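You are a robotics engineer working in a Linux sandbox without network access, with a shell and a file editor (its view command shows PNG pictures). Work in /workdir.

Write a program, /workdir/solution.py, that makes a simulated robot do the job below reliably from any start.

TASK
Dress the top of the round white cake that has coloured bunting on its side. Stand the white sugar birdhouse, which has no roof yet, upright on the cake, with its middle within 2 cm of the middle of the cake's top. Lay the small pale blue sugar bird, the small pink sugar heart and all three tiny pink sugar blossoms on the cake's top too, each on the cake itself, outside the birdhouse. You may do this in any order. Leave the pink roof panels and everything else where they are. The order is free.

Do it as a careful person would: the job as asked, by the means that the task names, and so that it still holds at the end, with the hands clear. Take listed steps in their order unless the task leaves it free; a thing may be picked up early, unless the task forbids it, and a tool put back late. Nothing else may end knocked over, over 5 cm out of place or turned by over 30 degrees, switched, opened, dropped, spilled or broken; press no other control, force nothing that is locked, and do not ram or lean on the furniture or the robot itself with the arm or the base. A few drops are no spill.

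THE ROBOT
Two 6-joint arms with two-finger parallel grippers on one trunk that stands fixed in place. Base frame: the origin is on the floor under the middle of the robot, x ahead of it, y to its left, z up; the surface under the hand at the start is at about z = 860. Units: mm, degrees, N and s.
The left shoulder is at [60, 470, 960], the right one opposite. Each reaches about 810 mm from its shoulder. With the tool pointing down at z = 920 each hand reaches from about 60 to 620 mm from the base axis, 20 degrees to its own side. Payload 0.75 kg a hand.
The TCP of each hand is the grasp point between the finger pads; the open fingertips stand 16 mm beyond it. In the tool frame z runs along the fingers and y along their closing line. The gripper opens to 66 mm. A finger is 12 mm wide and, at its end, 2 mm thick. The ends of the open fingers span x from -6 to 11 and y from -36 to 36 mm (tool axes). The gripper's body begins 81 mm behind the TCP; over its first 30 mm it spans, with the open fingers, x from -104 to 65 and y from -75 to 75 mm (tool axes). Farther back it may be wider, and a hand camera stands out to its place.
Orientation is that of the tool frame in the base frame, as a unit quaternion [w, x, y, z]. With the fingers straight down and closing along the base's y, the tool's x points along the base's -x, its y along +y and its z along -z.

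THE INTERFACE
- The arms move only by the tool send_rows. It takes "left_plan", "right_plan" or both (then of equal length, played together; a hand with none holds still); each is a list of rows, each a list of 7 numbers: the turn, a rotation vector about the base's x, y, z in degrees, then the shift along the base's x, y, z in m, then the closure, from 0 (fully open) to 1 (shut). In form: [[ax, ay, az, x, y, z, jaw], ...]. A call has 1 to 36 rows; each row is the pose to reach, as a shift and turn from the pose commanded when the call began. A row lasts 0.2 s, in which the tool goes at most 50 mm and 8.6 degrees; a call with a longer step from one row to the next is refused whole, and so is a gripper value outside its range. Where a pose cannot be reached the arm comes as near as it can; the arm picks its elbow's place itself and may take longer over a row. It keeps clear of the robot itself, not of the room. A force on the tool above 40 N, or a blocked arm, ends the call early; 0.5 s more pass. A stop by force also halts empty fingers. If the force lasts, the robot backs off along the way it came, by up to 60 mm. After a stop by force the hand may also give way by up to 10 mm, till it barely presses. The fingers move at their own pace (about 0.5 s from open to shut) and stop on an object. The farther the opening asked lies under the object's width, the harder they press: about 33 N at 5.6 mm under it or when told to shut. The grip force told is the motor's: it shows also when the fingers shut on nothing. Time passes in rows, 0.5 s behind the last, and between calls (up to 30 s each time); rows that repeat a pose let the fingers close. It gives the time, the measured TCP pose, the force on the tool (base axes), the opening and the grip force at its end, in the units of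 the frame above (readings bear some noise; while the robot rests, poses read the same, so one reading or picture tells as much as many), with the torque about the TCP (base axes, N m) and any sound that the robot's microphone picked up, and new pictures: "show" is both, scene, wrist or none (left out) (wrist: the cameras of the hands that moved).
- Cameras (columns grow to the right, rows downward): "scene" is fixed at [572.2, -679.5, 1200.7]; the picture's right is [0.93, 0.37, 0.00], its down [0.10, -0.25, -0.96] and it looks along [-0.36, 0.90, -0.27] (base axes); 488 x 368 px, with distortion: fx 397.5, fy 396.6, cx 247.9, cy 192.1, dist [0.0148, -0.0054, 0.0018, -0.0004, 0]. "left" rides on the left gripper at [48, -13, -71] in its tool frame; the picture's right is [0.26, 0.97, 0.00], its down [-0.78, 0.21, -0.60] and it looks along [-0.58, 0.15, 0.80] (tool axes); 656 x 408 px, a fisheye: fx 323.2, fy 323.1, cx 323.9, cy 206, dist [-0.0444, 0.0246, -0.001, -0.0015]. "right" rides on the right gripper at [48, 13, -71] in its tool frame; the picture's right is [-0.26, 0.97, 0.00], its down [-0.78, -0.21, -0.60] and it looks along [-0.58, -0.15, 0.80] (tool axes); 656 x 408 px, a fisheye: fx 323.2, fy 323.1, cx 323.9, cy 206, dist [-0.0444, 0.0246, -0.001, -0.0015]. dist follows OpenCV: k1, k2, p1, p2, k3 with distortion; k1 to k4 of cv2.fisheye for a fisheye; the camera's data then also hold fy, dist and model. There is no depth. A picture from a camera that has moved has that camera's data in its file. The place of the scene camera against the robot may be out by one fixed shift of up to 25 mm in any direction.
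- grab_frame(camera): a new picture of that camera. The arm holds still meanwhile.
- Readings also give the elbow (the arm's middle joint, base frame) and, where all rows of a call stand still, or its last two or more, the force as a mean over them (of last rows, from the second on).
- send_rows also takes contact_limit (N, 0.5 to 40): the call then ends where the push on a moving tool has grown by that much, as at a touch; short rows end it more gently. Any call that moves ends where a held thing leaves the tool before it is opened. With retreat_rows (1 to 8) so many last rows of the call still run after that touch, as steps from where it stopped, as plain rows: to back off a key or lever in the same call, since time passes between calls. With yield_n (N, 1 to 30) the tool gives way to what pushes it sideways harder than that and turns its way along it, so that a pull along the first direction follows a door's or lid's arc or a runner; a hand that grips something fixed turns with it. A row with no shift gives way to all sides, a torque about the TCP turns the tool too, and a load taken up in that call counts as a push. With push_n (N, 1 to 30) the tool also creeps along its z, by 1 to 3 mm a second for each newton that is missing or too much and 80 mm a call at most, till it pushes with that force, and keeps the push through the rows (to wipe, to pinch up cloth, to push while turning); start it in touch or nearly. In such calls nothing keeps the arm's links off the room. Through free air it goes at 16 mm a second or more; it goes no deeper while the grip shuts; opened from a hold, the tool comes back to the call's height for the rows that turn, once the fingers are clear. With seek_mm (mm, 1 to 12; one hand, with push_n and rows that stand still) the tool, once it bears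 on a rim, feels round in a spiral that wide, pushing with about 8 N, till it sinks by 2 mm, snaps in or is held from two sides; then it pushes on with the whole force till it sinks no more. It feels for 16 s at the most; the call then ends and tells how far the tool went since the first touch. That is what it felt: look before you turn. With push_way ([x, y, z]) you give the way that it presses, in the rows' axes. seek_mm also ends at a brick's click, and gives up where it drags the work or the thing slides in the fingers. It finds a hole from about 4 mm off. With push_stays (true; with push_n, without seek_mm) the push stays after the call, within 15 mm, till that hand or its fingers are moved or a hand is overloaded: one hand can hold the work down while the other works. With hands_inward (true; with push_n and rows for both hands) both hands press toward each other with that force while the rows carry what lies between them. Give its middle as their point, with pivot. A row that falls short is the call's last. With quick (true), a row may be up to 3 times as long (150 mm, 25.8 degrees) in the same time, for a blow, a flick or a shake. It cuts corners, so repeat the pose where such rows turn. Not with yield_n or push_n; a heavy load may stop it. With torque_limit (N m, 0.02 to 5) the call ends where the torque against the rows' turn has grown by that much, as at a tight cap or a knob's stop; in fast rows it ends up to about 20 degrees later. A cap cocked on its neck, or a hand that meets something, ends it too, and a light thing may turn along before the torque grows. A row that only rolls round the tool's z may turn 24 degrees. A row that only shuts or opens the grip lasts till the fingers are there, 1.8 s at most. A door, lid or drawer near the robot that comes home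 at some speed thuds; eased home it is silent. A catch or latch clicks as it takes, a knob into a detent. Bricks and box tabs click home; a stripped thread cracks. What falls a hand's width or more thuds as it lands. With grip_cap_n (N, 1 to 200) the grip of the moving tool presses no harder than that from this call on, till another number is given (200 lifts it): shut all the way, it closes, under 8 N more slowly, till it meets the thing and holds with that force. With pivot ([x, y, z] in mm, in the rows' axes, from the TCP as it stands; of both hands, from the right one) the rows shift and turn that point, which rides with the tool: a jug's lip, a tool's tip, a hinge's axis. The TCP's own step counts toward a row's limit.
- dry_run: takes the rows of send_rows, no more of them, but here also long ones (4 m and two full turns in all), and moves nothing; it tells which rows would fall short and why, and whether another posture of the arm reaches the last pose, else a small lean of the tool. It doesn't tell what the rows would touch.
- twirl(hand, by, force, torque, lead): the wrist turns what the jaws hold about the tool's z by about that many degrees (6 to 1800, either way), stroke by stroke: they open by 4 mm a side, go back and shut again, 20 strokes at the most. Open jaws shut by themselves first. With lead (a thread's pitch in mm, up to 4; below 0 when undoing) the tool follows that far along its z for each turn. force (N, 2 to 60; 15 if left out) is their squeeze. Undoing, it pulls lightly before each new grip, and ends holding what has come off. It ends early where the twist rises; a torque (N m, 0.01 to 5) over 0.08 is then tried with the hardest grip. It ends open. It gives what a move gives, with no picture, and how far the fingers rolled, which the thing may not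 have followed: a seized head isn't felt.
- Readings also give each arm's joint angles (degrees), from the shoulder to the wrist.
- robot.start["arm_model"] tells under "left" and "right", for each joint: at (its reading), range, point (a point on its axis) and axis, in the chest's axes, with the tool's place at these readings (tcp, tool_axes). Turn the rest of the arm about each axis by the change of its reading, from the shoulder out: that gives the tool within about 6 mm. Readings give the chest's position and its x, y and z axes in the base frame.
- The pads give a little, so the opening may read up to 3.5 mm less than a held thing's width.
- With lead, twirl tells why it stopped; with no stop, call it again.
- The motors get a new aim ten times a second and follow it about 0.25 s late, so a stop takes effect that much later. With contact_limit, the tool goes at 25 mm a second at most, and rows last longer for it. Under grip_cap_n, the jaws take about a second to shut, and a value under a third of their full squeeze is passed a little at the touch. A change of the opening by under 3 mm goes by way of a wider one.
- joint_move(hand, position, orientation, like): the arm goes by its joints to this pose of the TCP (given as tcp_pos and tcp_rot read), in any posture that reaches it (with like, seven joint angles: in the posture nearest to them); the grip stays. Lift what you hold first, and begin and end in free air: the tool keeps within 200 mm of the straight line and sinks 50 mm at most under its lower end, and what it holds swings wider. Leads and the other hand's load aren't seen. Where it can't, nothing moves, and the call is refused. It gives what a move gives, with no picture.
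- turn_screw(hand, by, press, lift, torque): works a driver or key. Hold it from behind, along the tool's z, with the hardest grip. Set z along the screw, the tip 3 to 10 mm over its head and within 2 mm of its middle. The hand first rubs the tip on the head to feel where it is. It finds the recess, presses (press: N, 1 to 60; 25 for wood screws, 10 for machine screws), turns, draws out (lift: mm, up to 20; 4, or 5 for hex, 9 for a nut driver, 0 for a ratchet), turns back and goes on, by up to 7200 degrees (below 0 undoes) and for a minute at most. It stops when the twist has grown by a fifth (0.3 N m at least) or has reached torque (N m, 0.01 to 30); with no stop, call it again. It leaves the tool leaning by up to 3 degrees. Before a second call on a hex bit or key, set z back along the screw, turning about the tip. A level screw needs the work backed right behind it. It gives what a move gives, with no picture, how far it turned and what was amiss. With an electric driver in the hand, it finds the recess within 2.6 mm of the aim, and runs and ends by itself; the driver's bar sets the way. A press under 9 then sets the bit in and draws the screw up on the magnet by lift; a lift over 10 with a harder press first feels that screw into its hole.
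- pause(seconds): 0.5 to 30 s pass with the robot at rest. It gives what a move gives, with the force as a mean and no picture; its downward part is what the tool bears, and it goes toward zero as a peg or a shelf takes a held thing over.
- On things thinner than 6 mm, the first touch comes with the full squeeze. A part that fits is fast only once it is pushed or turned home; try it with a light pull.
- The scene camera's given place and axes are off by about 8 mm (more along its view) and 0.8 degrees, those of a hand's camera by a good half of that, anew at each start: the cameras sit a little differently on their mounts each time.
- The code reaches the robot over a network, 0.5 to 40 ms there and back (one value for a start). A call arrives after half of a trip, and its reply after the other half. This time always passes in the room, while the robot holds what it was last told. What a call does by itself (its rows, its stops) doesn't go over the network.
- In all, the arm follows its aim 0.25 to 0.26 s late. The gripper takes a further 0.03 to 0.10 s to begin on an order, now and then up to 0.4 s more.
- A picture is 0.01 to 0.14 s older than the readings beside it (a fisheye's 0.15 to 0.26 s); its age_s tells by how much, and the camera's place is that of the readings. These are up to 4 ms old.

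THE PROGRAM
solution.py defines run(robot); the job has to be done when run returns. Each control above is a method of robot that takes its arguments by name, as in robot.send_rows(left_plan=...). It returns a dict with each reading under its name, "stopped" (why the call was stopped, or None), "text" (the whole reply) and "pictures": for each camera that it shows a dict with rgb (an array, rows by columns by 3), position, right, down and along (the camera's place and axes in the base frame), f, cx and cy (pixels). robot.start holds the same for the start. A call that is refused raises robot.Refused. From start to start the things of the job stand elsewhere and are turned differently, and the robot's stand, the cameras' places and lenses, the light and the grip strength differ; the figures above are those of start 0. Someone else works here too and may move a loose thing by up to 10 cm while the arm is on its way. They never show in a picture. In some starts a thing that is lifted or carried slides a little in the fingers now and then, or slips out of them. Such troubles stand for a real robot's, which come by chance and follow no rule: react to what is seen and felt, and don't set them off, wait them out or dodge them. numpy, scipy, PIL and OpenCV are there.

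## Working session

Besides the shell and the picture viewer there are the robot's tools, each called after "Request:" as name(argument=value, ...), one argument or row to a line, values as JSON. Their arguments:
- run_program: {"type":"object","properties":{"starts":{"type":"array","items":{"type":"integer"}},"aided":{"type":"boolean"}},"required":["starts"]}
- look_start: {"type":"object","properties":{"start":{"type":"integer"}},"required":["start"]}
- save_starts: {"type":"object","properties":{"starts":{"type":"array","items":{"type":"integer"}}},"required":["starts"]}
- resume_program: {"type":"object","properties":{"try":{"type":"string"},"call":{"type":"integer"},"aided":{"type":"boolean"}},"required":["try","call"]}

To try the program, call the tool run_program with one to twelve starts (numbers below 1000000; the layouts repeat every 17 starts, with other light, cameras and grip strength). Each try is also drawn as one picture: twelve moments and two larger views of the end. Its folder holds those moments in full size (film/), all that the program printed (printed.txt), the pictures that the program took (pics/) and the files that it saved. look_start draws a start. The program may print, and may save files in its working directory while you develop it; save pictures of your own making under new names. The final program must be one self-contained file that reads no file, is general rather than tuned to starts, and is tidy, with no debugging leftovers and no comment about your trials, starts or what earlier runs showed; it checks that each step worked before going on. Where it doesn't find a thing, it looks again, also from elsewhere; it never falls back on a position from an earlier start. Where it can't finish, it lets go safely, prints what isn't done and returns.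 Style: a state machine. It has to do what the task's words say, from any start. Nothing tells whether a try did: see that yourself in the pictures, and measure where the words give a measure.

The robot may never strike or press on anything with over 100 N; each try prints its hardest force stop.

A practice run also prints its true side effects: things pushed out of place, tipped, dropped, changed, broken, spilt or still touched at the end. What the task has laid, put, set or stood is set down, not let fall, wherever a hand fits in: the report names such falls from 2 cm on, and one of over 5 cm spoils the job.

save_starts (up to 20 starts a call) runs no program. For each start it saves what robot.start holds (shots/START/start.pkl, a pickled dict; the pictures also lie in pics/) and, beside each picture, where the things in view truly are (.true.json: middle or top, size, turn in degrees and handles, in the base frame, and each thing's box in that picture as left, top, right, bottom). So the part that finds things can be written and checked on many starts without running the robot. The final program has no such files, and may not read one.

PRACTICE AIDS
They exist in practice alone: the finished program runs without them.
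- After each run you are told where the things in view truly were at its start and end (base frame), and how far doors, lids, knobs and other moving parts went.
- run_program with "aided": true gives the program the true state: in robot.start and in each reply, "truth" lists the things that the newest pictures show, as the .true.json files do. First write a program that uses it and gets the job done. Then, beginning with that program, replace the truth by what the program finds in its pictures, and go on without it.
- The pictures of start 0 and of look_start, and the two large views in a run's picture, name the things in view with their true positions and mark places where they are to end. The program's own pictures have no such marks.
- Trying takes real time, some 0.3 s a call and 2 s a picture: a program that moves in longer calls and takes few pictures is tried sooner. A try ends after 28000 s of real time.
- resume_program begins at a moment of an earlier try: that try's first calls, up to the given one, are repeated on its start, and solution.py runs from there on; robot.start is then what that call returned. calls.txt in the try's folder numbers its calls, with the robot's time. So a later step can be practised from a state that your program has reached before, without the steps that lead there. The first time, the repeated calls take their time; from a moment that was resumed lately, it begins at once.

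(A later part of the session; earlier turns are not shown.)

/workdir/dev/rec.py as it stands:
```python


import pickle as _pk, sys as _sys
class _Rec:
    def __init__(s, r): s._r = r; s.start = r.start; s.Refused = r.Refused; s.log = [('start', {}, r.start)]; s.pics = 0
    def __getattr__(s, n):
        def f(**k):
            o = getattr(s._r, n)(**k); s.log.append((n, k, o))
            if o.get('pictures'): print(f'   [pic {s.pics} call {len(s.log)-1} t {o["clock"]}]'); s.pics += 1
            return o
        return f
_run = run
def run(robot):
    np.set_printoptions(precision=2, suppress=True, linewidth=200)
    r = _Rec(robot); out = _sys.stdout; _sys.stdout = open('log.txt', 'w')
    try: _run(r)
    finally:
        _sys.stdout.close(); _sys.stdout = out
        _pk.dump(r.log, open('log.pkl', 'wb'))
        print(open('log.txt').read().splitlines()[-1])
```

View /tmp/b.png

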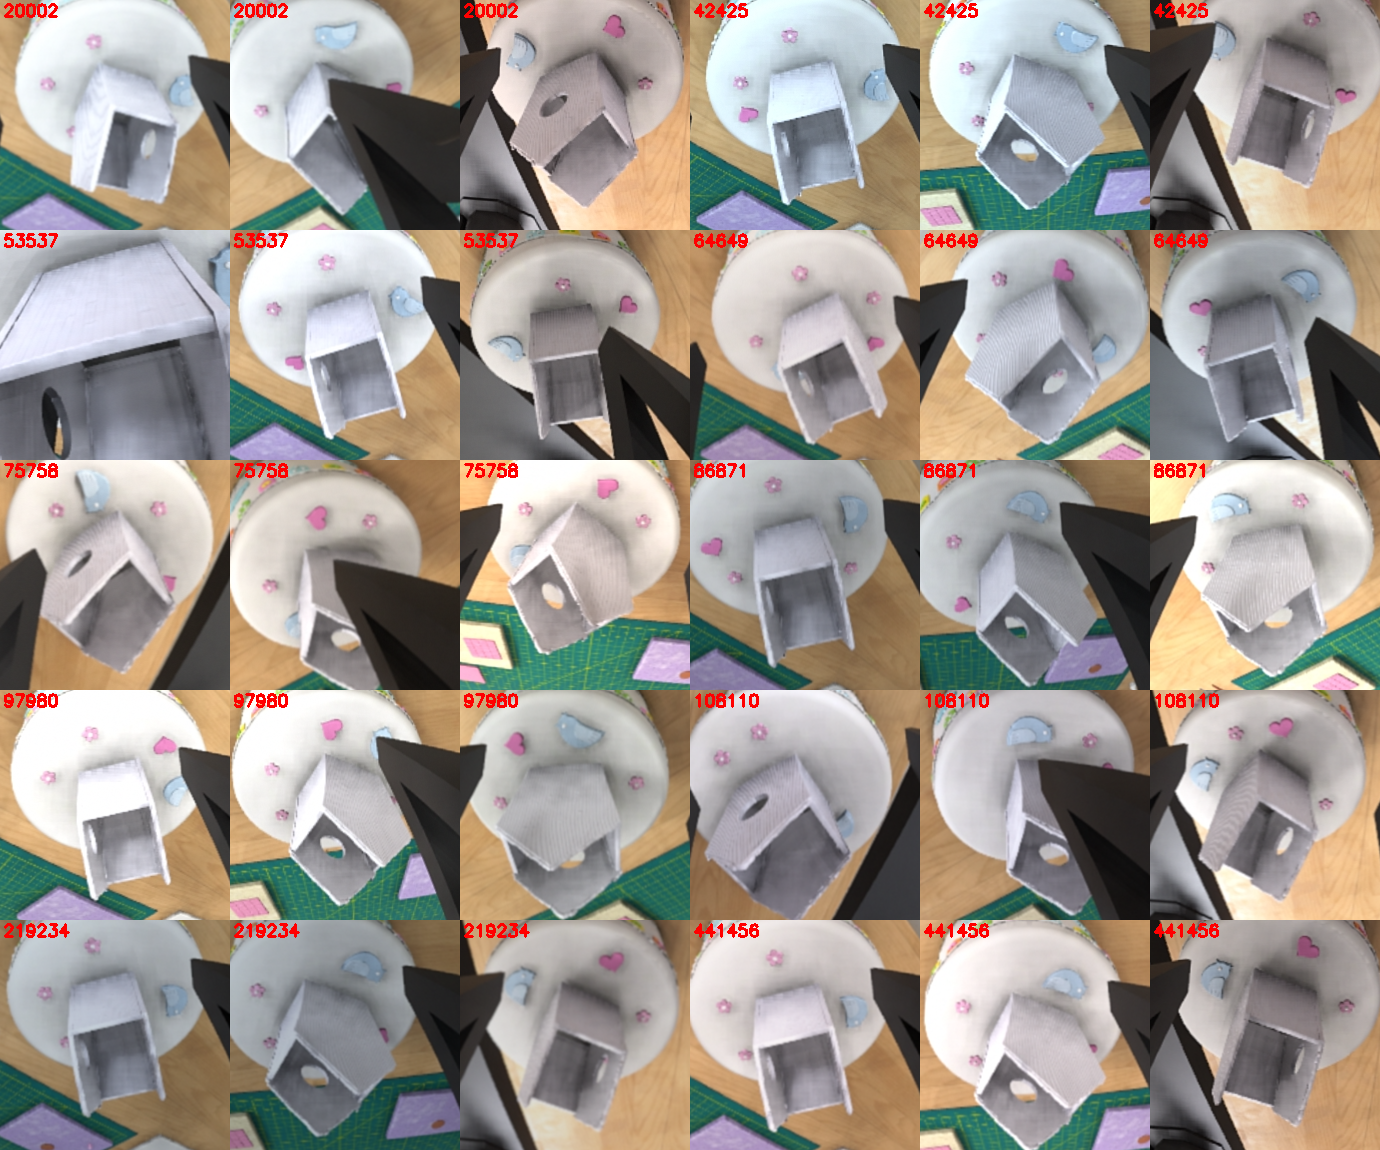

